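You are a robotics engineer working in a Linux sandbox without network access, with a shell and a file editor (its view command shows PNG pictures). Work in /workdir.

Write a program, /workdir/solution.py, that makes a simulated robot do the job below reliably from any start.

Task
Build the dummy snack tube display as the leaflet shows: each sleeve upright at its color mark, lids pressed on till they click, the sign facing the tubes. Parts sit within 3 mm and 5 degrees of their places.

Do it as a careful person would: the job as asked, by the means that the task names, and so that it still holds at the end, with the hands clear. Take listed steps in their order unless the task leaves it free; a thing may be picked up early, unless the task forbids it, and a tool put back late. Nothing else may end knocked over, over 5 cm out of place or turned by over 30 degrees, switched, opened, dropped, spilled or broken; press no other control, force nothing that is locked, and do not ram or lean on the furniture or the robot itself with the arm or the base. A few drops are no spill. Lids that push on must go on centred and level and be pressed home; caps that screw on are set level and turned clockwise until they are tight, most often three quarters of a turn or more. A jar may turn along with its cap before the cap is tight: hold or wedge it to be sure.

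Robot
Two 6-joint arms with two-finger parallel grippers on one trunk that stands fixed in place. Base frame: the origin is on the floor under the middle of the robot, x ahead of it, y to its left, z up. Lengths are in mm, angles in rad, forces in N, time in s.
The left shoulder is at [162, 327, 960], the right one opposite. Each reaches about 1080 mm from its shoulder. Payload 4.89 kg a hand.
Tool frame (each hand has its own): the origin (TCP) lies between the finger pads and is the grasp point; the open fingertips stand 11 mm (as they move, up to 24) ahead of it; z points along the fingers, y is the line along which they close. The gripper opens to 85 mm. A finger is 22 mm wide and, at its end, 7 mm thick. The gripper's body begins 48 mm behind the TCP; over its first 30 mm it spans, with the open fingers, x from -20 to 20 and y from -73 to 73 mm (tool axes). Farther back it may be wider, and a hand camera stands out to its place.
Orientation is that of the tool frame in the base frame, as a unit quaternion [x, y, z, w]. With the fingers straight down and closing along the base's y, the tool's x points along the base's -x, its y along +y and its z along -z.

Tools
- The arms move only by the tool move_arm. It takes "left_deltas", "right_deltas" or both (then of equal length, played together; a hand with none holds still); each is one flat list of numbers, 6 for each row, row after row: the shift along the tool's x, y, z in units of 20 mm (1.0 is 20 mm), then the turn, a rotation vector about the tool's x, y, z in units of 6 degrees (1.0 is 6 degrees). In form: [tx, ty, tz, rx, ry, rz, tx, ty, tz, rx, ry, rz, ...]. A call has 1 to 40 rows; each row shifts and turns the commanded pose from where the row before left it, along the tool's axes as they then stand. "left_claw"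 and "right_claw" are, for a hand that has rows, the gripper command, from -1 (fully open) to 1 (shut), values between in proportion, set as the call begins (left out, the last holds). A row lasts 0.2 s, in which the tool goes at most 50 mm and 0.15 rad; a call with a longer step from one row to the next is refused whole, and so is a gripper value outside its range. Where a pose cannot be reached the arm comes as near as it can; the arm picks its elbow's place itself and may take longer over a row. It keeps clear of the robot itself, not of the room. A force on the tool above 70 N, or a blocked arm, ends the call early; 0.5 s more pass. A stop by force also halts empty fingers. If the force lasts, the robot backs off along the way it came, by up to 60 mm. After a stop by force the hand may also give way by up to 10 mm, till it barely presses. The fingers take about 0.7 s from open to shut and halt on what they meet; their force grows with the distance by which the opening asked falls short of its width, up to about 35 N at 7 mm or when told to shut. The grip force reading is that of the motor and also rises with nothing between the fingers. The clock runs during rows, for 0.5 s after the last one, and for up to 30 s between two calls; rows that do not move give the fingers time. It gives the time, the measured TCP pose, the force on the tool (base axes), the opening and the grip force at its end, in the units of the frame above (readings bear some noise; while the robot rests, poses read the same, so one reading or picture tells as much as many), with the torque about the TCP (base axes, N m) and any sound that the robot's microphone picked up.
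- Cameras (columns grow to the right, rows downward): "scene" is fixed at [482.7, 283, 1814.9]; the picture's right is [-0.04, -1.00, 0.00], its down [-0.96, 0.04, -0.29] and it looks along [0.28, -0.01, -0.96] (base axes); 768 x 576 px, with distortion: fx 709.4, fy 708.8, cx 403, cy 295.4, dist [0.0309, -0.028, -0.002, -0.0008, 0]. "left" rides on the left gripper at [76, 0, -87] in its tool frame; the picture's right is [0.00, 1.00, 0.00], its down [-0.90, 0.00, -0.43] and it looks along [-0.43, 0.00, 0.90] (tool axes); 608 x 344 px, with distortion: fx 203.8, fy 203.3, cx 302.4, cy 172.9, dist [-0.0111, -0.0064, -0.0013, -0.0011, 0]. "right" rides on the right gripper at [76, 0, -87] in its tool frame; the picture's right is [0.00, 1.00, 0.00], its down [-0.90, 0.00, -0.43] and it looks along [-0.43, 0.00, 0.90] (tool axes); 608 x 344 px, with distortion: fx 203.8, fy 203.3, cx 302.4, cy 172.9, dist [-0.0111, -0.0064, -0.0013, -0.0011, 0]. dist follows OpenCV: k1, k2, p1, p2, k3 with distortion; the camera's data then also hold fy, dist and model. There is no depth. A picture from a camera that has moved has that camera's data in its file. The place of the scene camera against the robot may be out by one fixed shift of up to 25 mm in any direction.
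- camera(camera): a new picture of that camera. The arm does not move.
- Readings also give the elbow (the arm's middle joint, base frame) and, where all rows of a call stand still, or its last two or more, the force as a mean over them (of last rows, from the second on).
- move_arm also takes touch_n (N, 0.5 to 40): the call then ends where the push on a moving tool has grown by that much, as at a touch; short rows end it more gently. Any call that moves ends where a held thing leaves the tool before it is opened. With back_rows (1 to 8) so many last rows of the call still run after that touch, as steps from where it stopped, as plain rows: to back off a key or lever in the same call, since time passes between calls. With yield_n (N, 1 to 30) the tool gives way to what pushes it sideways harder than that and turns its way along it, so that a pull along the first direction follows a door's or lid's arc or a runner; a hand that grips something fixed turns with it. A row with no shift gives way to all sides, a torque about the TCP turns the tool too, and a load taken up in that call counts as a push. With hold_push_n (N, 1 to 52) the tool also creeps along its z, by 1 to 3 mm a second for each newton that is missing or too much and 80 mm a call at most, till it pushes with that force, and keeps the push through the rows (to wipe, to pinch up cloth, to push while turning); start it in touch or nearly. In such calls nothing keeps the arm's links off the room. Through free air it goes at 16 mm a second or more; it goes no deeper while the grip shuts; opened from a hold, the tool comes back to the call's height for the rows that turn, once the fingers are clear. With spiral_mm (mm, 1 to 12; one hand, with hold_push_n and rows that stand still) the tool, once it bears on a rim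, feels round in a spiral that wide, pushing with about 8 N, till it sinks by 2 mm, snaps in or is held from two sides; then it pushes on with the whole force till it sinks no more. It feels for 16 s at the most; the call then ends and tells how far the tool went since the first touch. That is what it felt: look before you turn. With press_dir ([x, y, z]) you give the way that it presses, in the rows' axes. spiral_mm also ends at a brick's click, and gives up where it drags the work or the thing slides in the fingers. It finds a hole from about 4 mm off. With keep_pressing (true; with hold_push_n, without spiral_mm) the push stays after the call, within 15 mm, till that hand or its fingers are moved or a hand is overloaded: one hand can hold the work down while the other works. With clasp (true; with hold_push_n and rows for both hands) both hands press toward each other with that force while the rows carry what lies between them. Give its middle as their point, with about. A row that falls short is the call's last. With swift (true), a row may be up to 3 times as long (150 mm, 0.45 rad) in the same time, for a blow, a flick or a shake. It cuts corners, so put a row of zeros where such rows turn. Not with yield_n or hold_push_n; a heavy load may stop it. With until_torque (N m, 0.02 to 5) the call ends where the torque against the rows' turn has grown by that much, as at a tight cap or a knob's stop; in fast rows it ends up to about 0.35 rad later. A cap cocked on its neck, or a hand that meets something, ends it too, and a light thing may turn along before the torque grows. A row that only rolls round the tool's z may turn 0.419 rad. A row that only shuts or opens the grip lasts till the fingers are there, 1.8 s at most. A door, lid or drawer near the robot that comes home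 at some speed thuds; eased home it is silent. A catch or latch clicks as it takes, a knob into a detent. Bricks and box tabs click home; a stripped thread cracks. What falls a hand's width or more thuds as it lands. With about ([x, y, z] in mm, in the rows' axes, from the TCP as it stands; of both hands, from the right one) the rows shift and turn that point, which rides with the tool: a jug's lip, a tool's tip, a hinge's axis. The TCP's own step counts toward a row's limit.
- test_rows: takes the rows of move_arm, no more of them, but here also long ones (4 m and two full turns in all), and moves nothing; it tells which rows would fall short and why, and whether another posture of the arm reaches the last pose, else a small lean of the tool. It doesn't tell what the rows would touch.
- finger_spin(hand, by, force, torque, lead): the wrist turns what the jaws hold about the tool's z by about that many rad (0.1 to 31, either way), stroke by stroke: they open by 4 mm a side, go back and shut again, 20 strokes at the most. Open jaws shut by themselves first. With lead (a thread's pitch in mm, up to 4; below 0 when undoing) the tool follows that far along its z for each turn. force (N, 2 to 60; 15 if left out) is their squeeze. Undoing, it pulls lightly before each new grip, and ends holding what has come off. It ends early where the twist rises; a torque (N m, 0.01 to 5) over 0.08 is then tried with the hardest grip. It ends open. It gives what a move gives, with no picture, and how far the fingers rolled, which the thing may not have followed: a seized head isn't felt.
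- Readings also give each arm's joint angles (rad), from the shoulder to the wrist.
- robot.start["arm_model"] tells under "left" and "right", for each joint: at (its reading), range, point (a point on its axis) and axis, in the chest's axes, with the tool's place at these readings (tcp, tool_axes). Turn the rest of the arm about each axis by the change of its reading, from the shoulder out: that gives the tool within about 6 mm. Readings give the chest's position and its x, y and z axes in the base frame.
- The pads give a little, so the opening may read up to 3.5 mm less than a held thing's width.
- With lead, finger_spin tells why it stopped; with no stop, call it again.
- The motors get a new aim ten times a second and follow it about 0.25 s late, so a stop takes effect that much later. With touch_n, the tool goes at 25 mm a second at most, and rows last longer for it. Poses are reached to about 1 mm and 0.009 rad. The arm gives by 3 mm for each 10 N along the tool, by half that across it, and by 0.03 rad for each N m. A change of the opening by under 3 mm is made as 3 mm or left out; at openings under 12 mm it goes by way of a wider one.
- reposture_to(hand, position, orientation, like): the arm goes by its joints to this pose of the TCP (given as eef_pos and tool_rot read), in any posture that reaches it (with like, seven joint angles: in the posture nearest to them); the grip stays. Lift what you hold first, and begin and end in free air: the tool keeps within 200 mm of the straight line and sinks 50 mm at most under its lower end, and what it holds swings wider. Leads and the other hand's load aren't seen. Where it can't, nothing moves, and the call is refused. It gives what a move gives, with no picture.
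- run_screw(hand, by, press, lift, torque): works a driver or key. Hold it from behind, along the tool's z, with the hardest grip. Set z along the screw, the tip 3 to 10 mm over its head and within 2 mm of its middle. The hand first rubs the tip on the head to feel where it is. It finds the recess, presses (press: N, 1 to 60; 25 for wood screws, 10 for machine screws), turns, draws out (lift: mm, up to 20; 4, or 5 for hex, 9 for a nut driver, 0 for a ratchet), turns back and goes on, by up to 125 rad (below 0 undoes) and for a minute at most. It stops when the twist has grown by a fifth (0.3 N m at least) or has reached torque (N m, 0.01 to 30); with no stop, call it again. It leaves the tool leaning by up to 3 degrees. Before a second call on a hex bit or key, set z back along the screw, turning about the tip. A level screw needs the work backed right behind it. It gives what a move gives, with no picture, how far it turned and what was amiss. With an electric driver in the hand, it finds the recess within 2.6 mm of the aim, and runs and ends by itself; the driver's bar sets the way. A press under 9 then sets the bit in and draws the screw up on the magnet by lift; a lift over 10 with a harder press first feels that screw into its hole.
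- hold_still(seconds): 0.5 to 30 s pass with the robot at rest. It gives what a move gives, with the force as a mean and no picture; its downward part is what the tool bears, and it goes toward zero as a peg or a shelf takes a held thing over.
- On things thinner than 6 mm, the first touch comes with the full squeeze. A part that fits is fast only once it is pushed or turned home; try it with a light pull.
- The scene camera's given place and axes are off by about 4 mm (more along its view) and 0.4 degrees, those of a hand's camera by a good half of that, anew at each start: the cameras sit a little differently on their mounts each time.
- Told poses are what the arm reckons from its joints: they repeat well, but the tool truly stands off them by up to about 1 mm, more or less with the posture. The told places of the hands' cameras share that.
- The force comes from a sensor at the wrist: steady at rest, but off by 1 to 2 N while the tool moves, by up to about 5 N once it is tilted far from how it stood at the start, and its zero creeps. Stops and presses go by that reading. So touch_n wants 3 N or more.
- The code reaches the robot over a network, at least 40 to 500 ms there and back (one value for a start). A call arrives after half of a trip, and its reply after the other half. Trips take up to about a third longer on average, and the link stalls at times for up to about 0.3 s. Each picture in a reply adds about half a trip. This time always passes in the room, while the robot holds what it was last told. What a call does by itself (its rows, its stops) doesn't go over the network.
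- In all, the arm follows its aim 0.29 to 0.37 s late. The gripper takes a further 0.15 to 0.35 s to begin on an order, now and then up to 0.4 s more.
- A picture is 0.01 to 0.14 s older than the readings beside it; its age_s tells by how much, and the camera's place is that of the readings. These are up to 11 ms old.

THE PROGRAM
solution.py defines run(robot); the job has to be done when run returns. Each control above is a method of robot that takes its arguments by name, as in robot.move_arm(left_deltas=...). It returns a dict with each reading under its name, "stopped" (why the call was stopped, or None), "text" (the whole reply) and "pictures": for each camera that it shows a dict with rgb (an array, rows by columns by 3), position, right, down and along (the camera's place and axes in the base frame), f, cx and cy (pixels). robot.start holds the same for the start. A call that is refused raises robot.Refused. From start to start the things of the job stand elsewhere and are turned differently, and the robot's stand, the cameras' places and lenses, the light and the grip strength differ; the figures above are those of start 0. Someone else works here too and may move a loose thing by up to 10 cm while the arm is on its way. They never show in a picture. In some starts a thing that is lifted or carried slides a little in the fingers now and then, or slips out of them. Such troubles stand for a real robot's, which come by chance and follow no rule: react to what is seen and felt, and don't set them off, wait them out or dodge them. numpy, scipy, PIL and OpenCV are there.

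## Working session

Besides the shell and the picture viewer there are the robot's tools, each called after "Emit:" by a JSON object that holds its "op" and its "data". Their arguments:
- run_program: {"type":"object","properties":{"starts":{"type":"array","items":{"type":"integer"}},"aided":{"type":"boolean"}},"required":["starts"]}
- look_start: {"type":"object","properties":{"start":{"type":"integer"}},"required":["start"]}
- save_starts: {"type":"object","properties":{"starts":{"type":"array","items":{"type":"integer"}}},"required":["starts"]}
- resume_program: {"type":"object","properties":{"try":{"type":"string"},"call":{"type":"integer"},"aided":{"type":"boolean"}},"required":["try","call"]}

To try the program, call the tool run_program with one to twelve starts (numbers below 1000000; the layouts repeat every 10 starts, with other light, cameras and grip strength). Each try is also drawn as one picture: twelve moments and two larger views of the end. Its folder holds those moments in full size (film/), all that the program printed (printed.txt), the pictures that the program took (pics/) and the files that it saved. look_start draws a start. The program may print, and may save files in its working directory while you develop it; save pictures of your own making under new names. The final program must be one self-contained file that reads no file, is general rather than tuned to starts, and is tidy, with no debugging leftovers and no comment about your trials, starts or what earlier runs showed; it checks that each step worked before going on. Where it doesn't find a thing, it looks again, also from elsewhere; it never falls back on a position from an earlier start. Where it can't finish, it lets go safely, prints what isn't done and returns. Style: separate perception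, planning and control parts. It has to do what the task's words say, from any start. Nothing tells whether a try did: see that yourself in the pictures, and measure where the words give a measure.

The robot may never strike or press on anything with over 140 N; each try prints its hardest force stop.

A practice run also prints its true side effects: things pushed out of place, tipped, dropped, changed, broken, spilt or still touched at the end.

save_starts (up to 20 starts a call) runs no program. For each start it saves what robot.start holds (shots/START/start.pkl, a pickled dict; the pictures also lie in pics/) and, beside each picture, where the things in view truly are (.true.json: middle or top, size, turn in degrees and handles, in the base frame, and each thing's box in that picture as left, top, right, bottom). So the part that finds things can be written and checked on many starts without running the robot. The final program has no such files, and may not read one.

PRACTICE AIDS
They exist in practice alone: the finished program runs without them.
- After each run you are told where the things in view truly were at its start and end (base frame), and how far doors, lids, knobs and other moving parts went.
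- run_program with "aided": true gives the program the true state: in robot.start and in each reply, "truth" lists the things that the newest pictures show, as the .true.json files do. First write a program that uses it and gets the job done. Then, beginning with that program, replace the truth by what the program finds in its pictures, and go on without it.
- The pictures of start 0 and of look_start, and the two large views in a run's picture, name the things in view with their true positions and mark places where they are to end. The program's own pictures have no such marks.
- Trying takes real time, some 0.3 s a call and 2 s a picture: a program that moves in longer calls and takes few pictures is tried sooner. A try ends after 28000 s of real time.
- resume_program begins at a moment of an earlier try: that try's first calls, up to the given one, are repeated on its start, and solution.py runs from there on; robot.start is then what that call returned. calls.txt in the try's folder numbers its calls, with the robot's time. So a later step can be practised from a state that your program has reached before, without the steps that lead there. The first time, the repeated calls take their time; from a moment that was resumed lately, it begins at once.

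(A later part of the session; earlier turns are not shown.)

```bash
cd /workdir/dev; cat p2_plan.py
```

```text
# ======================================================================================
# Planning
# ======================================================================================

FLIP = np.diag([-1.0, 1.0, -1.0])


def tool_frames(poses):
    """Places and axes for rows of (x, y, z, yaw, lean, roll).

    With all angles zero the fingers point down and the hand's camera looks along +x. The lean
    is about the closing line: above zero it lowers the camera, below zero it raises it.
    """
    poses = np.atleast_2d(poses)
    axes = Rotation.from_euler("ZYX", poses[:, 3:] * [1, -1, 1]).as_matrix() @ FLIP
    return poses[:, :3], axes


def tool_frame(place, yaw, lean=0.0, roll=0.0):
    places, axes = tool_frames(np.r_[place, yaw, lean, roll])
    return Frame(places[0], axes[0])


def tool_pose(frame):
    return np.r_[frame.p, Rotation.from_matrix(frame.R @ FLIP).as_euler("ZYX") * [1, -1, 1]]


LINK_RADII = np.array([50.0, 66.0, 66.0, 66.0, 50.0, 50.0, 50.0, 75.0])


class Arm:
    """Kinematics of one arm in its elbow-up posture; the left arm mirrors the right one."""

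    def __init__(self, name, start):
        model = start["arm_model"][name]
        point, axis = np.array(model["point"]), np.array(model["axis"])
        across = axis[1]
        wrist = point[6] + axis[6] * ((point[5] - point[6]) @ axis[6])

        def span(a, b):
            return np.linalg.norm(b - a - across * ((b - a) @ across))

        self.name = name
        self.mount = np.array(start["chest position"]) + point[0]
        self.mirror = np.array([1.0, -np.sign(point[0][1]), 1.0])
        self.upper, self.fore = span(point[1], point[3]), span(point[3], point[4])
        self.longest = self.upper + self.fore - 4.0
        self.offset = abs((wrist - point[0]) @ across)
        self.link = np.linalg.norm(wrist - point[5])
        self.tool = np.linalg.norm(np.array(model["tcp"]) - wrist)
        self.roll_limit = model["range"][6][1]

    def solve(self, places, axes):
        """For each pose: the reach to spare (mm; below zero it fails), the last joint, the links."""
        z, x = axes[:, :, 2] * self.mirror, axes[:, :, 0] * self.mirror
        wrist = (places - self.mount) * self.mirror - self.tool * z
        far = np.maximum(np.hypot(wrist[:, 0], wrist[:, 1]), self.offset + 1)
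        swing = np.arctan2(wrist[:, 1], wrist[:, 0]) - np.arcsin(self.offset / far)
        out = np.stack([np.cos(swing), np.sin(swing), 0 * swing], 1)
        across = np.cross(UP, out)
        link = unit(np.cross(z, across))
        knee = wrist - self.link * link
        hinge = knee - self.offset * across
        r, h = (hinge * out).sum(1), hinge[:, 2]
        span = np.hypot(r, h)
        bend = np.arccos(np.clip((span ** 2 + self.upper ** 2 - self.fore ** 2) / (2 * span * self.upper), -1, 1))
        rise = np.arctan2(h, r) + bend
        elbow = self.upper * (np.cos(rise)[:, None] * out + np.sin(rise)[:, None] * UP)
        roll = np.arctan2(-(np.cross(z, link) * x).sum(1), -(link * x).sum(1))
        spare = np.minimum.reduce([
            self.longest - span, span - 230.0, r - 120.0,
            500 * (self.roll_limit - 0.07 - np.abs(roll)),
            500 * (0.85 - np.abs((z * across).sum(1))),
            500 * (1.3 - np.abs(swing))])
        links = np.stack([wrist + 55 * z, wrist, knee, hinge, 0.75 * hinge + 0.25 * elbow,
                          0.5 * (hinge + elbow), 0.25 * hinge + 0.75 * elbow, elbow], 1)
        return spare, roll, links * self.mirror + self.mount

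    def balls(self, tool):
        """The arm's links as balls in the base frame."""
        links = np.vstack([self.solve(tool.p[None], tool.R[None])[2][0], self.mount])
        along = np.linspace(0, len(links) - 1, 41)
        return np.stack([np.interp(along, np.arange(len(links)), column)
                         for column in (*links.T, np.r_[LINK_RADII, 70.0])], 1)

    def parked(self, bearing=0.6, distance=380.0):
        """A tool frame high and near the mount, swung outward by the bearing."""
        return tool_frame(self.mount + distance * heading(-bearing * self.mirror[1]) + 140 * UP, 0.0)

    def to_polar(self, pose):
        """(distance, bearing, z, yaw, lean, roll) about the mount, the yaw as the wrist can reach it."""
        dx, dy = pose[:2] - self.mount[:2]
        distance, bearing = math.hypot(dx, dy), math.atan2(dy, dx)
        roll = self.solve(*tool_frames(pose))[1][0]
        middle = bearing - self.mirror[1] * roll
        return np.r_[distance, bearing, pose[2], middle + wrap(pose[3] - middle), pose[4:]]

    def from_polar(self, polar):
        poses = np.array(np.atleast_2d(polar), float)
        distance, bearing = poses[:, 0].copy(), poses[:, 1].copy()
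        poses[:, 0] = self.mount[0] + distance * np.cos(bearing)
        poses[:, 1] = self.mount[1] + distance * np.sin(bearing)
        return poses


def part_balls(kind):
    """A part as balls in its own frame."""
    if kind == "sign":
        points = np.r_[grid(np.linspace(-96, 96, 13), [0], [4]), grid(np.linspace(-96, 96, 7), [0], (35, 70, 105, 140, 176))]
        return np.c_[points, np.full(len(points), 4.0)]
    shape = SHAPES[kind]
    levels = np.linspace(5, shape.height - 5, 4) if shape.height > 40 else [5.0]
    points = [(shape.radius - 5) * heading(angle) + z * UP for angle in np.arange(10) * np.pi / 5 for z in levels]
    return np.c_[points + [5 * UP], np.full(len(points) + 1, 5.5)]


FAR = 45.0          # gaps beyond this are not told apart
SAFE_HEIGHT = 104.0  # over the table; no loose part stands this tall


class Planner:
    """Checks poses and finds ways for one arm among the things on the table."""

    def __init__(self, arm, things, table_z):
        self.arm, self.table_z = arm, table_z
        self.things = [(thing, thing.surface().min(0), thing.surface().max(0)) for thing in things]

    def check(self, places, axes, balls):
        """For each pose: the reach to spare, the least gap to any thing, and each ball's height over the table."""
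        spare, _, links = self.arm.solve(places, axes)
        centres = np.concatenate([np.einsum("nij,bj->nbi", axes, balls[:, :3]) + places[:, None], links], 1)
        radii = np.broadcast_to(np.r_[balls[:, 3], LINK_RADII], centres.shape[:2])
        heights = centres[..., 2] - radii - self.table_z
        low, high = centres - (radii + FAR)[..., None], centres + (radii + FAR)[..., None]
        least, most = low.min((0, 1)), high.max((0, 1))
        gaps = np.full(radii.shape, FAR)
        for thing, thing_low, thing_high in self.things:
            if (least < thing_high).all() and (most > thing_low).all():
                near = ((low < thing_high) & (high > thing_low)).all(-1)
                gaps[near] = np.minimum(gaps[near], thing.distance(centres[near]) - radii[near])
        return spare, gaps.min(1), heights

    def rate(self, choices, balls):
        """For each choice, a list of tool frames: the least reach to spare and the least gap.

        The fingertips may come down to the table.
        """
        frames = list(itertools.chain(*choices))
        spare, gaps, heights = self.check(np.array([f.p for f in frames]), np.array([f.R for f in frames]), balls)
        heights[:, :len(balls)] += 12.0 * (balls[:, 3] <= 4)
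        gaps = np.minimum(gaps, heights.min(1))
        return spare.reshape(len(choices), -1).min(1), gaps.reshape(len(choices), -1).min(1)

    def sees(self, eye, target):
        """Whether nothing stands between a place and the surroundings of a target."""
        line = np.linspace(eye, target + 45 * unit(eye - target), 40)
        return all(thing.distance(line).min() > 6 for thing, _, _ in self.things)

    def _sample(self, corners, step):
        """Poses along polar corners; each corner comes twice, so that the arm does not cut it."""
        pieces = []
        for a, b in zip(corners, corners[1:]):
            change = np.abs(b - a)
            length = np.linalg.norm([change[0], change[1] * max(a[0], b[0]), change[2]])
            count = max(1, math.ceil(max(length / step, np.linalg.norm(change[3:]) / min(0.125, step / 200))))
            pieces.append(np.linspace(a, b, count + 1))
        return self.arm.from_polar(self._within_reach(np.vstack(pieces)))

    def _within_reach(self, polar):
        """Draws polar poses in toward the mount as far as the arm's length asks."""
        polar = np.array(polar)
        for _ in range(4):
            links = self.arm.solve(*tool_frames(self.arm.from_polar(polar)))[2]
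            beyond = np.linalg.norm(links[:, 3] - self.arm.mount, axis=1) - self.arm.longest
            if beyond.max() <= -0.2:
                break
            polar[:, 0] -= np.where(beyond > -0.2, 1.1 * (beyond + 0.5), 0)
        return polar

    def _waypoints(self, a, b, lowest):
        """Polar poses through which a way from a to b may lead."""
        random = np.random.default_rng(0)
        top = max(a[2], b[2])
        points = []
        for end in (a, b):
            for z in {a[2], b[2], top + 30, top + 70, top + 130, top + 200}:
                points += [np.r_[distance, end[1], z, turned[3:]] for turned in (a, b)
                           for distance in (end[0], end[0] - 130, 470.0)]
        for share in random.uniform(-0.1, 1.1, 260):
            point = a + share * (b - a)
            point[3:] = (a + np.clip(share + random.normal(0, 0.3), 0, 1) * (b - a))[3:]
            point[:2] += random.normal(0, (90, 0.12))
            point[2] = random.choice([lowest, lowest + 24, random.uniform(lowest, top + 120)])
            point[3] += random.normal(0, 0.25)
            points.append(point)
        return self._within_reach(points)

    def way(self, start, goal, balls, margin, floor, keep_low=False):
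        """Polar corners of a free way between two tool frames, or None.

        All balls stay the floor's height over the table. With keep_low the way rather leads round
        things than over them, so that a part that slips out has not far to fall.
        """
        a, b = self.arm.to_polar(tool_pose(start)), self.arm.to_polar(tool_pose(goal))
        ends = np.array([start.p, goal.p])
        end_spare, end_gaps, end_heights = self.check(ends, np.array([start.R, goal.R]), balls)
        end_heights = end_heights.min(1)

        def free(poses):
            places, axes = tool_frames(poses)
            spare, gaps, heights = self.check(places, axes, balls)
            away = np.linalg.norm(places[:, None] - ends, axis=-1)
            return ((spare >= np.minimum(0, (end_spare - 0.5 + 0.1 * away).min(1)))
                    & (gaps >= np.minimum(margin, (end_gaps - 1 + 0.2 * away).min(1)))
                    & (heights.min(1) >= np.minimum(floor, (end_heights - 1 + 0.5 * away).min(1))))

        def passable(corners):
            poses = self._sample(corners, 12.0)
            return free(poses).all() and np.abs(np.diff(self.arm.solve(*tool_frames(poses))[1])).max() < 1

        if not keep_low and passable([a, b]):
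            return [a, b]
        lowest = (ends[:, 2] - end_heights).max() + floor + 4
        points = self._waypoints(a, b, lowest)
        points = np.vstack([a, b, points[free(self.arm.from_polar(points))]])
        poses = self.arm.from_polar(points) * [1, 1, 1, 90, 120, 120]
        lengths = np.linalg.norm(poses[:, None] - poses, axis=-1)
        dearness = 1 + keep_low * np.clip((poses[:, 2] - lowest) / 35, 0, 3)
        costs = lengths * (dearness[:, None] + dearness) / 2 + 25
        rough = np.ones(costs.shape, bool)
        for attempt in range(350):
            if attempt == 150:
                costs = np.where(costs > 0, lengths / (dearness[:, None] + dearness) + 25, 0)
            before = dijkstra(costs, indices=1, return_predecessors=True)[1]
            if before[0] < 0:
                return None
            route = [0]
            while route[-1] != 1:
                route.append(before[route[-1]])
            for i, j in zip(route, route[1:]):
                if rough[i, j] and not passable(points[[i, j]]):
                    costs[i, j] = costs[j, i] = 0
                    break
                rough[i, j] = rough[j, i] = False
            else:
                return list(points[route])
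        return None

    def frames_along(self, corners, step):
        return [Frame(p, R) for p, R in zip(*tool_frames(self._sample(corners, step)))][1:]

    def viewpoints(self, target, distance, cost, margin):
        """The three cheapest tool frames from which the hand's camera has a free view of a target."""
        angles = grid(YAWS, np.arange(-5, 5) * 0.2, [0])
        axes = tool_frames(np.c_[np.zeros_like(angles), angles])[1]
        places = target - axes @ (HAND_CAMERA.p + distance * CAMERA_AIM)
        spare, gaps, heights = self.check(places, axes, hand_balls(85.0))
        good = np.flatnonzero((spare > 12) & (gaps >= margin) & (heights.min(1) > SAFE_HEIGHT))
        tools = (Frame(places[i], axes[i]) for i in sorted(good, key=lambda i: cost(*angles[i, :2], axes[i] @ CAMERA_AIM)))
        return list(itertools.islice((tool for tool in tools if self.sees(tool.to_world(HAND_CAMERA.p), target)), 3))


def posed_like(yaw, lean=0.0):
    """The cost of a viewpoint that should have this yaw and lean."""
    return lambda its_yaw, its_lean, _: abs(wrap(its_yaw - yaw)) + 3 * abs(its_lean - lean)


def looking_along(direction, yaw):
    """The cost of a viewpoint that should look this way, with the hand not far from this yaw."""
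    return lambda its_yaw, its_lean, aim: (np.linalg.norm(aim - unit(direction)) + 0.15 * abs(its_lean)
                                           + 0.06 * abs(wrap(its_yaw - yaw)))


LIFT = 20.0
CAMERA_AIM = unit(np.array([-0.25, 0.0, 0.97]))    # the middle of what the fingers leave free
HOVER = 11.0                                       # over the height at which a part meets its place
YAWS = np.radians(np.arange(0, 360, 10))
LEAN_COSTS = {0: 0, -12: 6, 12: 9, -20: 12, 20: 14, -28: 20, 28: 22, -35: 28, 35: 30, -42: 36, 42: 38}


def backed(tool, distance):
    return tool.shifted(-distance * tool.R[:, 2])


def grasp_of(kind, lean):
    """The tool's frame in that of a round part that it holds."""
    shape = SHAPES[kind]
    axes = tool_frame(np.zeros(3), 0.0, lean).R
    tip = fingertip_reach(shape.grip_width)
    if shape.height > 40:
        pad, height = np.array([0, 0, tip - 15.0]), shape.tip_height + 15.0
    else:
        pad = np.array([13.0 * lean, 0, tip])
        height = shape.tip_height + (11 - abs(pad[0])) * abs(math.sin(lean))
    return Frame(height * UP - axes @ pad, axes)


@dataclass
class Move:
    """How one hand takes a part and brings it over its goal. All frames but the goal are the tool's."""
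    part: Thing
    opening: float
    look: Frame
    pick: Frame
    lift: Frame
    hover: Frame
    goal: Frame
    cost: float


def look_pose(pick, table_z):
    """Back from a grasp until the fingers are over all loose parts."""
    rise = table_z + SAFE_HEIGHT + 24 - pick.p[2]
    return backed(pick, max(55.0, rise / -pick.R[2, 2]))


def lift_pose(arm, pick, height):
    """Straight up from a grasp, or back along the fingers where the arm doesn't reach that."""
    above = pick.shifted(height * UP)
    return above if arm.solve(above.p[None], above.R[None])[0][0] > 2 else backed(pick, height / -pick.R[2, 2])


def pose_costs(planner, choices, balls, least_gap):
    """What each choice of tool frames costs for being tight or far; infinite where it can't be done."""
    spare, gaps = planner.rate(choices, balls)
    costs = 2.0 * np.maximum(least_gap + 9 - gaps, 0) + 0.3 * (FAR - gaps) + 0.8 * np.maximum(14 - spare, 0)
    return np.where((spare > 1) & (gaps > least_gap), costs, np.inf)


def carrying_way(planner, kind, grip, start, goal, margin=11.0):
    width = SHAPES[kind].grip_width if kind in SHAPES else BOXES[kind][1]
    balls = np.vstack([hand_balls(width), grip.carry(part_balls(kind))])
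    return planner.way(start, goal, balls, margin, 16.0, keep_low=True)


def first_with_way(planner, moves):
    """The cheapest of the moves whose part can be carried."""
    for move in sorted(moves, key=lambda move: move.cost)[:8]:
        if carrying_way(planner, move.part.kind, move.pick.inverse() @ move.part.frame, move.lift, move.hover, 14.0):
            return move
    return None


def plan_part(arm, world, part, place, drop, beneath=(), tilt=0.0):
    """A move that brings a round part to a place, which it meets the drop's height before it is home."""
    shape = SHAPES[part.kind]
    planner = Planner(arm, world.things([part]), world.table_z)
    at_goal = Planner(arm, world.things([part, *beneath]), world.table_z)
    moves = []
    for degrees, lean_cost in LEAN_COSTS.items():
        grasp = grasp_of(part.kind, math.radians(degrees))
        picks = [part.frame @ standing(0, 0, 0, yaw) @ grasp for yaw in YAWS]
        ways_in = [[pick, backed(pick, 20), backed(pick, 45), look_pose(pick, world.table_z),
                    lift_pose(arm, pick, LIFT)] for pick in picks]
        openings = (min(shape.grip_width + 24, 85), shape.grip_width + 10)
        taking = np.array([pose_costs(planner, ways_in, hand_balls(opening), 3.0) + extra
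                           for opening, extra in zip(openings, (0, 12))])
        taking += [20.0 * (not planner.sees(pick.to_world(HAND_CAMERA.p), part.centre)) for pick in picks]
        goals = [resting(part.kind, place, yaw, tilt) for yaw in YAWS]
        ways_out = [[goal @ grasp, (goal @ grasp).shifted((drop + HOVER) * UP), backed(goal @ grasp, 25),
                     backed(goal @ grasp, 60)] for goal in goals]
        giving = pose_costs(at_goal, ways_out, hand_balls(shape.grip_width + 12), 2.0)
        turns = [np.array([arm.to_polar(tool_pose(choice[0]))[3] for choice in choices]) for choices in (ways_in, ways_out)]
        costs = lean_cost + taking.min(0)[:, None] + giving + 3.0 * np.abs(turns[0][:, None] - turns[1])
        for _ in range(2):
            i, j = np.unravel_index(costs.argmin(), costs.shape)
            if np.isfinite(costs[i, j]):
                moves.append(Move(part, openings[taking[:, i].argmin()], ways_in[i][3], picks[i], ways_in[i][4],
                                  ways_out[j][1], goals[j], costs[i, j]))
                costs[np.abs(wrap(YAWS - YAWS[i])) < 0.6] = np.inf
        if moves and min(move.cost for move in moves) < lean_cost + 25:
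            move = first_with_way(planner, moves)
            if move:
                return move
            moves = []
    return first_with_way(planner, moves)


def pairings(world, kind):
    """The (part, pocket)s that may come next, those with short ways first."""
    pockets = [index for index, stack in enumerate(world.stacks) if len(stack) == list(SHAPES).index(kind)]
    pairs = [(part, index) for part in world.loose for index in pockets
             if part.kind == kind and (kind != "sleeve" or part.color == world.marks[index])]
    along = world.stand.frame.R[:, 0]
    return sorted(pairs, key=lambda pair: world.stand.distance(pair[0].centre) + 40 * (pair[1] != 1)
                  + 0.3 * abs((pair[0].centre - world.pocket(pair[1])) @ along))


def search_targets(world, arm):
    """Places for a hand's camera to look at, each with the hand's yaw: first where a part was last seen."""
    middle = world.stand.frame.p
    first = middle if world.last_seen is None else np.r_[world.last_seen[:2], world.table_z]
    others = sorted(middle + grid((-110, 130), (-480, -240, 0, 240, 480), [0]), key=lambda p: np.linalg.norm(p - first))
    for place, turned in [(first, 0.0), (first, 1.2), (first, -1.2)] + [(place, 0.0) for place in others]:
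        yield place, math.atan2(*(place - arm.mount)[1::-1]) + turned


def free_places(world, part, arm):
    """Places on the table with room for a part, well within an arm's reach, the nearest first."""
    hull = cv2.convexHull(np.array(world.trodden, np.float32)[:, :2])
    places = np.array([p for p in world.ground(25.0) if cv2.pointPolygonTest(hull, (p[0], p[1]), False) >= 0])
    places[:, 2] = world.table_z
    room = np.min([thing.distance(places + z * UP) for thing in world.things([part]) for z in (8, 80)], axis=0)
    far = np.linalg.norm((places - arm.mount)[:, :2], axis=1)
    costs = np.linalg.norm(places - part.centre, axis=1) + 4 * np.maximum(110 - room, 0) + 3 * np.maximum(far - 780, 0)
    costs[(room < 52) | (far > 890)] = np.inf
    chosen = []
    while len(chosen) < 5 and np.isfinite(costs.min()):
        chosen.append(places[costs.argmin()])
        costs[np.linalg.norm(places - chosen[-1], axis=1) < 80] = np.inf
    return chosen


def plan_press(arm, world, top):
    """The frame of the shut hand whose fingertips touch the middle of a lid's top."""
    planner, best = Planner(arm, world.things(), world.table_z), (np.inf, None)
    for degrees in (0, -10, 10, -20, 20, -30):
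        lean = math.radians(degrees)
        tip = np.array([11.0 * np.sign(lean), 0.0, fingertip_reach(0.0)])
        tools = [tool_frame(np.zeros(3), yaw, lean) for yaw in YAWS]
        tools = [tool.shifted(top - tool.R @ tip) for tool in tools]
        costs = pose_costs(planner, [[tool.shifted(10 * UP), tool.shifted(40 * UP)] for tool in tools], hand_balls(0.0), 4.0)
        costs += abs(degrees) + np.abs(arm.solve(np.array([t.p for t in tools]), np.array([t.R for t in tools]))[1])
        if costs.min() < best[0]:
            best = (costs.min(), tools[costs.argmin()])
    return best[1]


SIGN_TILT = math.radians(5)     # within its plane, so that one corner finds the slot first
SIGN_LIFT = REST_HEIGHT - REST_FLOOR + 9
SIGN_INSET = 6.0                # of that corner from its place along the slot


def sign_grasps():
    """(cost, end, the tool's frame in the sign's) for grips of the top edge near one of its ends."""
    grasps = []
    sign = Thing("sign", ORIGIN)
    for end, offset, facing, degrees in itertools.product((-1, 1), (70, 86, 50, 25), (1, -1), range(-60, 61, 10)):
        tool = tool_frame(np.zeros(3), 0.0 if end * facing > 0 else np.pi, math.radians(degrees))
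        tool = tool.shifted(np.array([end * offset, 0, SIGN_HEIGHT - 17]) - tool.R @ [0, 0, 9.0])
        body = tool.carry(hand_balls(3.0)[hand_balls(3.0)[:, 2] < -55])
        if (sign.distance(body[:, :3]) - body[:, 3]).min() > 8:
            grasps.append((0.4 * abs(degrees) + 0.3 * abs(offset - 70) + 8 * (facing < 0), end, tool))
    return grasps


def between_pads(grip):
    """The sign's frame in the tool's, once the fingers have pressed it flat between them."""
    normal = grip.R[:, 1]
    flat = turn(np.cross(normal, [0, np.sign(normal[1]), 0])) @ grip.R
    pads = grip.to_local([0, 0, 9.0]) * [1, 0, 1]
    return Frame([0, 0, 9.0] - flat @ pads, flat)


def sign_corner(end):
    return np.array([end * SIGN_HALF, 0.0, 0.0])


def sign_entry(slot, end, height):
    """The sign's frame, tilted, with the corner at one end over the slot at a height above the stand."""
    corner = slot.to_world(sign_corner(end))
    return slot.turned(end * SIGN_TILT * slot.R[:, 1], corner).shifted(
        (SLOT_DEPTH + height) * UP - end * SIGN_INSET * slot.R[:, 0])


def plan_sign(arm, world):
    """A move that takes the sign from where it stands to over the slot."""
    sign, slot = world.sign, world.slot()
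    planner = Planner(arm, world.things([sign]), world.table_z)
    grasps = sign_grasps()
    picks = [sign.frame @ grasp for _, _, grasp in grasps]
    ways_in = [[pick, backed(pick, 50), lift_pose(arm, pick, SIGN_LIFT)] for pick in picks]
    ways_out = [[slot @ grasp, backed(slot @ grasp, 50), sign_entry(slot, end, HOVER) @ grasp,
                 slot.shifted(12 * UP) @ grasp] for _, end, grasp in grasps]
    costs = (pose_costs(planner, ways_in, hand_balls(40.0), 6.0) + pose_costs(planner, ways_out, hand_balls(30.0), 5.0)
             + [cost for cost, _, _ in grasps])
    return first_with_way(planner, [Move(sign, 40.0, taking[1], taking[0], taking[2], giving[2], slot, cost)
                                    for taking, giving, cost in zip(ways_in, ways_out, costs) if np.isfinite(cost)])
```

```bash
cd /workdir/dev; cat p3_ctl.py p4_job.py
```

```text
# ======================================================================================
# Control
# ======================================================================================

class Trouble(Exception):
    """A step did not go as planned."""


class Lost(Trouble):
    """The held part has left the fingers."""


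class Hand:
    """Moves one hand and keeps its readings.

    Rows count from the commanded pose, which the robot doesn't tell; the aim keeps track of it.
    The camera's told place is steadier than the told tool pose, so each picture trims the latter.
    """

    def __init__(self, rig, name):
        self.rig, self.name = rig, name
        self.arm = Arm(name, rig.robot.start)
        self.trim, self.falls_short = ORIGIN, False
        self.aim = self.frame
        mount = self.frame.inverse() @ camera_frame(rig.robot.start["pictures"][name])
        usual = np.linalg.norm(mount.p - HAND_CAMERA.p) < 3 and angle_between(mount, HAND_CAMERA) < 0.01
        self.mount = HAND_CAMERA if usual else mount

    def _reading(self, key):
        return self.rig.readings[f"{self.name}_{key}"]

    def _told_frame(self):
        return Frame(np.array(self._reading("eef_pos"), float), Rotation.from_quat(self._reading("tool_rot")).as_matrix())

    @property
    def frame(self):
        """The tool's measured frame."""
        told = self._told_frame()
        return Frame(self.trim.p + told.p, self.trim.R @ told.R)

    @property
    def yaw(self):
        return tool_pose(self.aim)[3]

    @property
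    def force(self):
        return np.array(self._reading("contact_force"), float)

    @property
    def opening(self):
        return float(self._reading("width"))

    def picture(self):
        picture = self.rig.picture(self.name)
        seen, told = camera_frame(picture) @ self.mount.inverse(), self._told_frame()
        self.trim = Frame(seen.p - told.p, seen.R @ told.R.T)
        if not self.falls_short:
            twist = Rotation.from_matrix(seen.R @ self.aim.R.T).as_rotvec()
            play = np.linalg.norm(twist) < 0.02     # the joints' play evens out over several pictures
            self.aim = Frame(seen.p, turn((0.15 if play else 1.0) * twist) @ self.aim.R)
        return picture

    def _call(self, rows, **options):
        options[f"{self.name}_deltas"] = [float(value) for value in np.ravel(rows)]
        self.rig.readings = self.rig.robot.move_arm(**options)
        self.falls_short = "out of reach" in self.rig.readings["text"]
        return self.rig.readings["stopped"]

    def follow(self, frames, rest=0, opening=None, **options):
        """Runs through tool frames, one a row, then rests for some rows.

        Tells whether the touch that was asked for ended it. Any other stop is trouble.
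        """
        rows = []
        for frame in frames:
            step = self.aim.inverse() @ frame
            rows.append(np.r_[step.p / 20, Rotation.from_matrix(step.R).as_rotvec() / math.radians(6)])
            self.aim = frame
        rows += [np.zeros(6)] * rest
        if opening is not None:
            options[f"{self.name}_claw"] = float(np.clip(1 - opening / 42.5, -1, 1))
        for first in range(0, len(rows), 40):
            stopped = self._call(rows[first:first + 40], **options)
            if stopped:
                self.aim = Frame(self.frame.p, (self.aim if angle_between(self.aim, self.frame) < 0.02 else self.frame).R)
                if "as much as was asked" in stopped:
                    return True
                raise (Lost if "left the tool" in stopped else Trouble)(stopped)
        return False

    def line(self, goal, step=20.0, **options):
        """Goes straight to a tool frame."""
        start = self.aim
        spin = Rotation.from_matrix(start.R.T @ goal.R).as_rotvec()
        count = max(1, math.ceil(max(np.linalg.norm(goal.p - start.p) / step, np.linalg.norm(spin) / (step / 200))))
        shares = np.arange(1, count + 1) / count
        return self.follow([Frame(start.p + s * (goal.p - start.p), start.R @ turn(s * spin)) for s in shares], **options)

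    def shift(self, by, **options):
        return self.line(self.aim.shifted(by), **options)

    def grip(self, opening):
        """Sets the fingers' opening and waits for them."""
        self.follow([], rest=3, opening=opening)
        return self.opening

    def push_down(self, force, rows=6):
        self.follow([], rest=rows, hold_push_n=force, press_dir=[float(value) for value in -self.aim.R[2]])


class Rig:
    """The robot: its newest readings and its two hands."""

    def __init__(self, robot):
        self.robot, self.readings = robot, robot.start
        self.hands = [Hand(self, name) for name in ("left", "right")]

    def picture(self, camera):
        return self.robot.camera(camera=camera)["pictures"][camera]

    def heard(self, *sounds):
        lines = [line for line in self.readings["text"].splitlines() if "heard" in line]
        return any(sound in line for line in lines for sound in sounds)


# ======================================================================================
# The job
# ======================================================================================

CALIBRATION_VIEWS = ((0.0, 0.0, 260), (0.0, 0.25, 215), (0.8, 0.0, 195), (1.6, 0.0, 240), (2.5, 0.0, 205),
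                     (0.0, -0.4, 215), (-1.6, -0.4, 215), (-1.6, 0.0, 240))     # yaw, lean, distance
HOPS = [np.zeros(3)] * 2 + [radius * heading(angle) for radius, count in ((1.4, 6), (2.8, 8))
                            for angle in np.arange(count) * 2 * np.pi / count]


SIGN_HOPS = (0.0, 0.5, -0.5, 1.0, -1.0, 1.6, -1.6, 2.2, -2.2, 2.8, -2.8)     # across the slot
SIGN_BITE = 7.0     # how deep the sign's first corner goes before the rest follows


class Changed(Trouble):
    """Things are not as they were when the step was planned; nothing has been touched."""


class Job:
    """Takes the leaflet's steps one by one, checking each."""

    def __init__(self, robot):
        self.rig, self.world = Rig(robot), World()
        self.hand, self.helper = self.rig.hands
        self.clicked = set()
        self.sign_home = False

    # ---- looking

    def look(self, hand):
        view = View(hand.picture(), self.world.cameras[hand.name])
        view.mask_robot(hand.frame.carry(hand_balls(hand.opening)))
        return view

    def look_from_above(self):
        view = View(self.rig.picture("scene"), self.world.cameras["scene"])
        for hand in self.rig.hands:
            view.mask_robot(np.vstack([hand.arm.balls(hand.frame), hand.frame.carry(hand_balls(hand.opening))]))
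        return view

    def look_at(self, hand, target, distance, cost=None, margin=25.0):
        """A view of a place from a cheap viewpoint, by default with the hand turned as it is. None if there is none."""
        for tool in self.planner(hand).viewpoints(target, distance, cost or posed_like(hand.yaw), margin):
            if self.travel(hand, tool, margin=margin - 5):
                return self.look(hand)
        return None

    def get_bearings(self):
        """Finds the things, and the true places of the cameras against the stand."""
        world = self.world
        for bearing in (0.6, 1.1, 0.1):
            for hand in self.rig.hands:
                self.park(hand, bearing)
            scene = self.look_from_above()
            world.survey(scene)
            if world.stand and world.sign:
                break
        if world.stand is None:
            raise Trouble("the stand is not in sight")
        self.hand, self.helper = sorted(self.rig.hands,
                                        key=lambda hand: np.linalg.norm(hand.arm.mount - world.stand.frame.p))
        self.park(self.helper)
        hand, as_seen = self.hand, world.stand.frame.p
        outward = math.atan2(*(as_seen - hand.arm.mount)[1::-1])
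        views = (self.look_at(hand, as_seen, 330, posed_like(outward + yaw), FAR) for yaw in (0.0, 0.8, -0.8))
        if not any(view and world.measure_stand(view) for view in views):
            raise Trouble("the hand's camera doesn't find the stand")
        world.align_scene(scene, as_seen)
        as_seen = world.stand.frame.p
        views = [self.look_at(hand, as_seen + STAND_HEIGHT * UP, distance, posed_like(outward + hand.arm.mirror[1] * yaw, lean))
                 for yaw, lean, distance in CALIBRATION_VIEWS]
        views = [view for view in views if view]
        if len(views) < 4 or not world.calibrate_hand(hand.name, views) or not world.read_marks(views):
            raise Trouble("the views of the stand don't agree")
        world.align_scene(scene, as_seen)
        for view in views:
            world.review(view)
            world.survey(view)

    def search(self):
        """Looks for what is unaccounted for: from above, then with the hands from more and more places."""
        world = self.world
        for hand in self.rig.hands:
            self.park(hand)
        scene = self.look_from_above()
        world.review(scene)
        world.survey(scene)
        for target, yaw in search_targets(world, self.hand.arm):
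            if world.is_complete():
                break
            view = self.look_at(self.hand, target, 300, posed_like(yaw))
            if view:
                world.review(view)
                world.survey(view)

    # ---- moving

    def planner(self, hand, without=()):
        return Planner(hand.arm, self.world.things(without), self.world.table_z)

    def travel(self, hand, goal, opening=None, margin=20.0):
        """Takes an empty hand to a tool frame, over all loose parts. Tells whether there is a way."""
        planner = self.planner(hand)
        balls = np.vstack([hand_balls(width) for width in {hand.opening, hand.opening if opening is None else opening}])
        floor = SAFE_HEIGHT if self.world.sign else SIGN_HEIGHT + 40
        way = planner.way(hand.aim, goal, balls, margin, floor)
        if way:
            hand.follow(planner.frames_along(way, 38.0), rest=2, opening=opening)
        return bool(way)

    def go(self, hand, goal, opening=None):
        if not self.travel(hand, goal, opening) and not self.travel(hand, goal, opening, margin=9.0):
            raise Trouble("there is no free way")

    def park(self, hand, bearing=0.6):
        goal = hand.arm.parked(bearing)
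        if np.linalg.norm(goal.p - hand.frame.p) > 20:
            self.go(hand, goal, 85.0)

    def back_off(self, hand, distance=60.0):
        hand.line(backed(hand.aim, distance), step=15.0, rest=2)

    # ---- handling a round part

    def take(self, hand, move):
        """Grips a part, lifts it and carries it over its goal. Returns its frame in the tool's."""
        world, part, shape = self.world, move.part, SHAPES[move.part.kind]
        planned, color = part.frame.p, part.color
        self.go(hand, move.look, move.opening)
        if part not in world.review(self.look(hand)):
            if part in world.loose:
                world.lose(part)
            raise Changed(f"the {part.kind} is not where it was")
        pick = move.pick.shifted(part.frame.p - planned)
        spare, gap = self.planner(hand, [part]).rate([[pick, backed(pick, 20), backed(pick, 45)]], hand_balls(move.opening))
        if part.color != color or spare[0] < 0 or gap[0] < 2:
            raise Changed(f"the {part.kind} needs another grasp")
        if hand.line(pick, touch_n=8, rest=1):
            raise Trouble(f"the fingers met something on their way to the {part.kind}")
        if world.measure(self.look(hand), part) is False:
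            self.back_off(hand)
            world.lose(part)
            raise Changed(f"the {part.kind} is no longer there")
        pick = move.pick.shifted(part.frame.p - planned)
        if np.linalg.norm(pick.p - hand.frame.p) > 1.2:
            hand.shift(pick.p - hand.frame.p, touch_n=8)
        if not -7 < hand.grip(shape.grip_width - shape.squeeze) - shape.grip_width < 3:
            raise Trouble(f"the grip on the {part.kind} failed")
        view = self.look(hand)
        part.frame = part.frame.shifted(-hand.frame.to_local(part.frame.p)[1] * hand.frame.R[:, 1])
        world.measure(view, part, least_share=0.25)
        grip = hand.frame.inverse() @ part.frame
        world.held = part
        self.carry(hand, grip, lift_pose(hand.arm, hand.aim, LIFT), move.hover)
        return grip

    def carry(self, hand, grip, lift, hover):
        planner = self.planner(hand)
        way = carrying_way(planner, self.world.held.kind, grip, lift, hover)
        if way is None:
            raise Trouble(f"there is no way for the {self.world.held.kind}")
        hand.line(lift, step=7.0)
        hand.follow(planner.frames_along(way, 22.0), rest=2)

    def line_up(self, hand, grip, index, offset):
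        """Brings the held part upright and just over its seat. Returns its frame in the tool's, as seen there."""
        world, part = self.world, self.world.held
        shape = SHAPES[part.kind]
        for _ in range(5):
            view = self.look(hand)
            grip = world.measure_held(view, hand.frame, grip)
            if grip is None:
                raise Trouble(f"the {part.kind} is not seen in the fingers")
            part.frame = hand.frame @ grip
            if not world.measure_stand(view, [part]):
                raise Trouble("the stand is not where it was")
            error = world.seat(index, part.kind) + offset + (shape.entry - shape.seat + 3.5) * UP - part.frame.p
            if np.linalg.norm(error[:2]) > 12:
                raise Trouble("the stand has been moved")
            if part.frame.tilt > 0.025:
                level = np.cross(part.frame.R[:, 2], UP)
                hand.line(hand.aim.turned(level, part.frame.p).shifted(error + 5 * UP), step=8.0, rest=2)
            elif np.linalg.norm(error[:2]) > 0.6 or abs(error[2]) > 2.5:
                hand.shift(error, step=6.0, rest=2)
            else:
                break
        hand.aim = hand.aim.shifted(np.r_[error[:2], 0]) if np.linalg.norm(error[:2]) <= 0.6 else hand.aim
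        return grip

    def insert(self, hand, grip, index):
        """Lowers the held part onto its seat, lifting and aiming anew where it lands on a rim."""
        world, part = self.world, self.world.held
        shape = SHAPES[part.kind]

        def height():
            return (hand.frame @ grip).p[2] - world.seat(index, part.kind)[2]

        for number, offset in enumerate(HOPS):
            grip = self.line_up(hand, grip, index, offset)
            hand.shift(-(height() + 4) * UP, step=3.0 if shape.entry - shape.seat < 30 else 4.5, touch_n=5)
            if part.kind == "lid" and number and height() > 2.5:
                hand.push_down(10)
            if height() < 2.5:
                part.frame = Frame(np.r_[(hand.frame @ grip).p[:2], world.seat(index, part.kind)[2]])
                return
            hand.line(Frame(hand.frame.p + (shape.entry - shape.seat + 4 - height()) * UP, hand.aim.R), step=6.0, rest=2)
        raise Trouble(f"the {part.kind} doesn't go home")

    def release(self, hand):
        part, self.world.held = self.world.held, None
        hand.grip(SHAPES[part.kind].grip_width + 12)
        self.back_off(hand)

    # ---- the leaflet's steps

    def add_part(self, kind):
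        """Adds one part of a kind to a pocket that lacks it."""
        world, hand, shape = self.world, self.hand, SHAPES[kind]
        if not any(part.kind == kind for part in world.loose):
            self.search()
        for part in world.loose:
            if part.kind == kind == "sleeve" and part.color is None:
                view = self.look_at(hand, part.centre, 210)
                if view:
                    world.measure(view, part)
        for part, index in pairings(world, kind):
            move = plan_part(hand.arm, world, part, world.seat(index, kind), shape.entry - shape.seat, world.stacks[index])
            if move:
                break
        else:
            raise Trouble(f"no {kind} can be taken")
        self.insert(hand, self.take(hand, move), index)
        self.release(hand)
        view = self.look(hand)
        world.measure_stand(view, [part])
        there = world.measure_placed(view, part)
        if not there or np.linalg.norm(part.frame.p - world.pocket(index) - shape.seat * UP) > 2.8:
            world.lose(part)
            raise Trouble(f"the {kind} doesn't sit right")
        world.loose.remove(part)
        world.stacks[index].append(part)

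    def press_lid(self, index):
        world, hand = self.world, self.hand
        tool = plan_press(hand.arm, world, world.stacks[index][-1].frame.p + SHAPES["lid"].height * UP)
        if tool is None:
            raise Trouble("the lid can't be reached")
        self.go(hand, tool.shifted(30 * UP), 0.0)
        self.look(hand)
        hand.line(tool.shifted(6 * UP), step=12.0)
        if not hand.line(tool.shifted(-6 * UP), step=3.0, touch_n=4) or abs(hand.frame.p[2] - tool.p[2]) > 4:
            raise Trouble("the lid is not felt where it belongs")
        for force in (30, 40, 50):
            hand.push_down(force)
            if self.rig.heard("snap", "click"):
                self.clicked.add(index)
                break
        hand.shift((30 + force) * UP, step=12.0, rest=2)
        self.look(hand)
        if index not in self.clicked:
            raise Trouble("the lid doesn't click")

    def inspect_sign(self, hand):
        """Measures the standing sign from both ends of its front, or as near to that as the arm gets."""
        sign, views = self.world.sign, []
        for aside, across in ((-0.3, 0.6), (0.3, 0.6), (0.0, -0.6)):
            direction = sign.frame.R @ [aside, across, -0.8]
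            views += filter(None, [self.look_at(hand, sign.centre, 290, looking_along(direction, hand.yaw), 35.0)])
            if len(views) >= 2 and self.world.measure_sign(views):
                return views
        raise Trouble("the sign is not where it was")

    def take_sign(self, hand):
        """Grips the sign by its top edge and carries it over the slot. Returns its frame in the tool's."""
        world, sign = self.world, self.world.sign
        views = self.inspect_sign(hand)
        move = plan_sign(hand.arm, world)
        if move is None:
            raise Trouble("the sign can't be taken")
        grasp = sign.frame.inverse() @ move.pick
        self.go(hand, move.look, move.opening)
        view = self.look(hand)
        if not world.measure_sign(views + [view]):
            raise Changed("the sign is not where it was")
        if hand.line(sign.frame @ grasp, touch_n=6, rest=1):
            raise Trouble("the fingers met something on their way to the sign")
        self.look(hand)
        hand.shift((sign.frame @ grasp).p - hand.frame.p, rest=1)
        if not 1.0 < hand.grip(0.0) < 5.0:
            raise Trouble("the grip on the sign failed")
        self.look(hand)
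        grip = between_pads(hand.frame.inverse() @ sign.frame)
        world.held = sign
        self.carry(hand, grip, lift_pose(hand.arm, hand.aim, SIGN_LIFT), move.hover)
        return grip

    def insert_sign(self, hand, grip):
        """Sets the corner under the hand into the slot, then lets the rest of the edge follow."""
        world, sign = self.world, self.world.sign
        end = np.sign(grip.inverse().p[0])

        def corner():
            return (hand.frame @ grip).to_world(sign_corner(end))

        for across in SIGN_HOPS:
            for _ in range(4):
                view = self.look(hand)
                sign.frame = hand.frame @ grip
                if not world.measure_stand(view, [sign]):
                    raise Trouble("the stand is not where it was")
                slot = world.slot()
                error = sign_entry(slot, end, 3.0).to_world(sign_corner(end)) + across * slot.R[:, 1] - corner()
                if np.linalg.norm(error) > 25:
                    raise Trouble("the stand has been moved")
                if abs(error @ slot.R[:, 1]) < 0.25 and np.linalg.norm(error) < 1.5:
                    break
                hand.shift(error, step=5.0, rest=2)
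            hand.shift(-(3.0 + SIGN_BITE) * UP, step=1.0, touch_n=3)
            depth = SLOT_DEPTH - slot.to_local(corner())[2]
            if depth > SIGN_BITE - 2.5:
                break
            hand.shift((depth + 3.0) * UP, step=4.0, rest=2)
        else:
            raise Trouble("the sign doesn't find the slot")
        self.look(hand)
        level = slot.shifted((SLOT_DEPTH - SIGN_BITE) * UP)
        error = level.to_world(sign_corner(end)) - corner()
        hand.shift(error - (error @ slot.R[:, 1]) * slot.R[:, 1], step=2.0, touch_n=3)
        hand.line(hand.aim.turned(-end * SIGN_TILT * slot.R[:, 1], corner()), step=2.0, touch_n=3)
        self.look(hand)
        hand.shift(-(SLOT_DEPTH - SIGN_BITE + 3) * UP, step=2.0, touch_n=4)
        self.look(hand)
        sign.frame = hand.frame @ grip

    def add_sign(self):
        world, hand = self.world, self.hand
        self.insert_sign(hand, self.take_sign(hand))
        world.held = None
        hand.grip(30.0)
        self.look(hand)
        self.back_off(hand, 50.0)
        self.look(hand)
        world.sign.error = 3.0
        self.inspect_sign(hand)
        self.sign_home = True

    def next_step(self):
        """The name and the action of the first step that is not done, or None."""
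        world = self.world
        if world.marks is None:
            return "finding the things", self.get_bearings
        for index, stack in enumerate(world.stacks):
            if len(stack) == len(SHAPES) and index not in self.clicked:
                return f"pressing the lid at the {world.marks[index]} mark", lambda: self.press_lid(index)
        for level, kind in enumerate(SHAPES):
            count = sum(len(stack) > level for stack in world.stacks)
            if count < len(world.stacks):
                return f"{kind} {count + 1}", lambda: self.add_part(kind)
        return None if self.sign_home else ("the sign", self.add_sign)

    def recover(self, trouble):
        world = self.world
        for hand in self.rig.hands:
            if np.linalg.norm(hand.arm.parked().p - hand.frame.p) > 20 and not isinstance(trouble, Changed):
                if world.held:
                    world.lose(world.held)
                hand.grip(min(hand.opening + 14, 85))
                self.back_off(hand)
                self.look(hand)
                self.search()

    def run(self):
        failures = collections.Counter()
        while step := self.next_step():
            name, action = step
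            try:
                action()
            except Trouble as trouble:
                failures[name] += 1
                print(f"{name}: {trouble}")
                if failures[name] > 3:
                    break
                self.recover(trouble)
        for hand in self.rig.hands:
            self.park(hand)


def run(robot):
    Job(robot).run()
```

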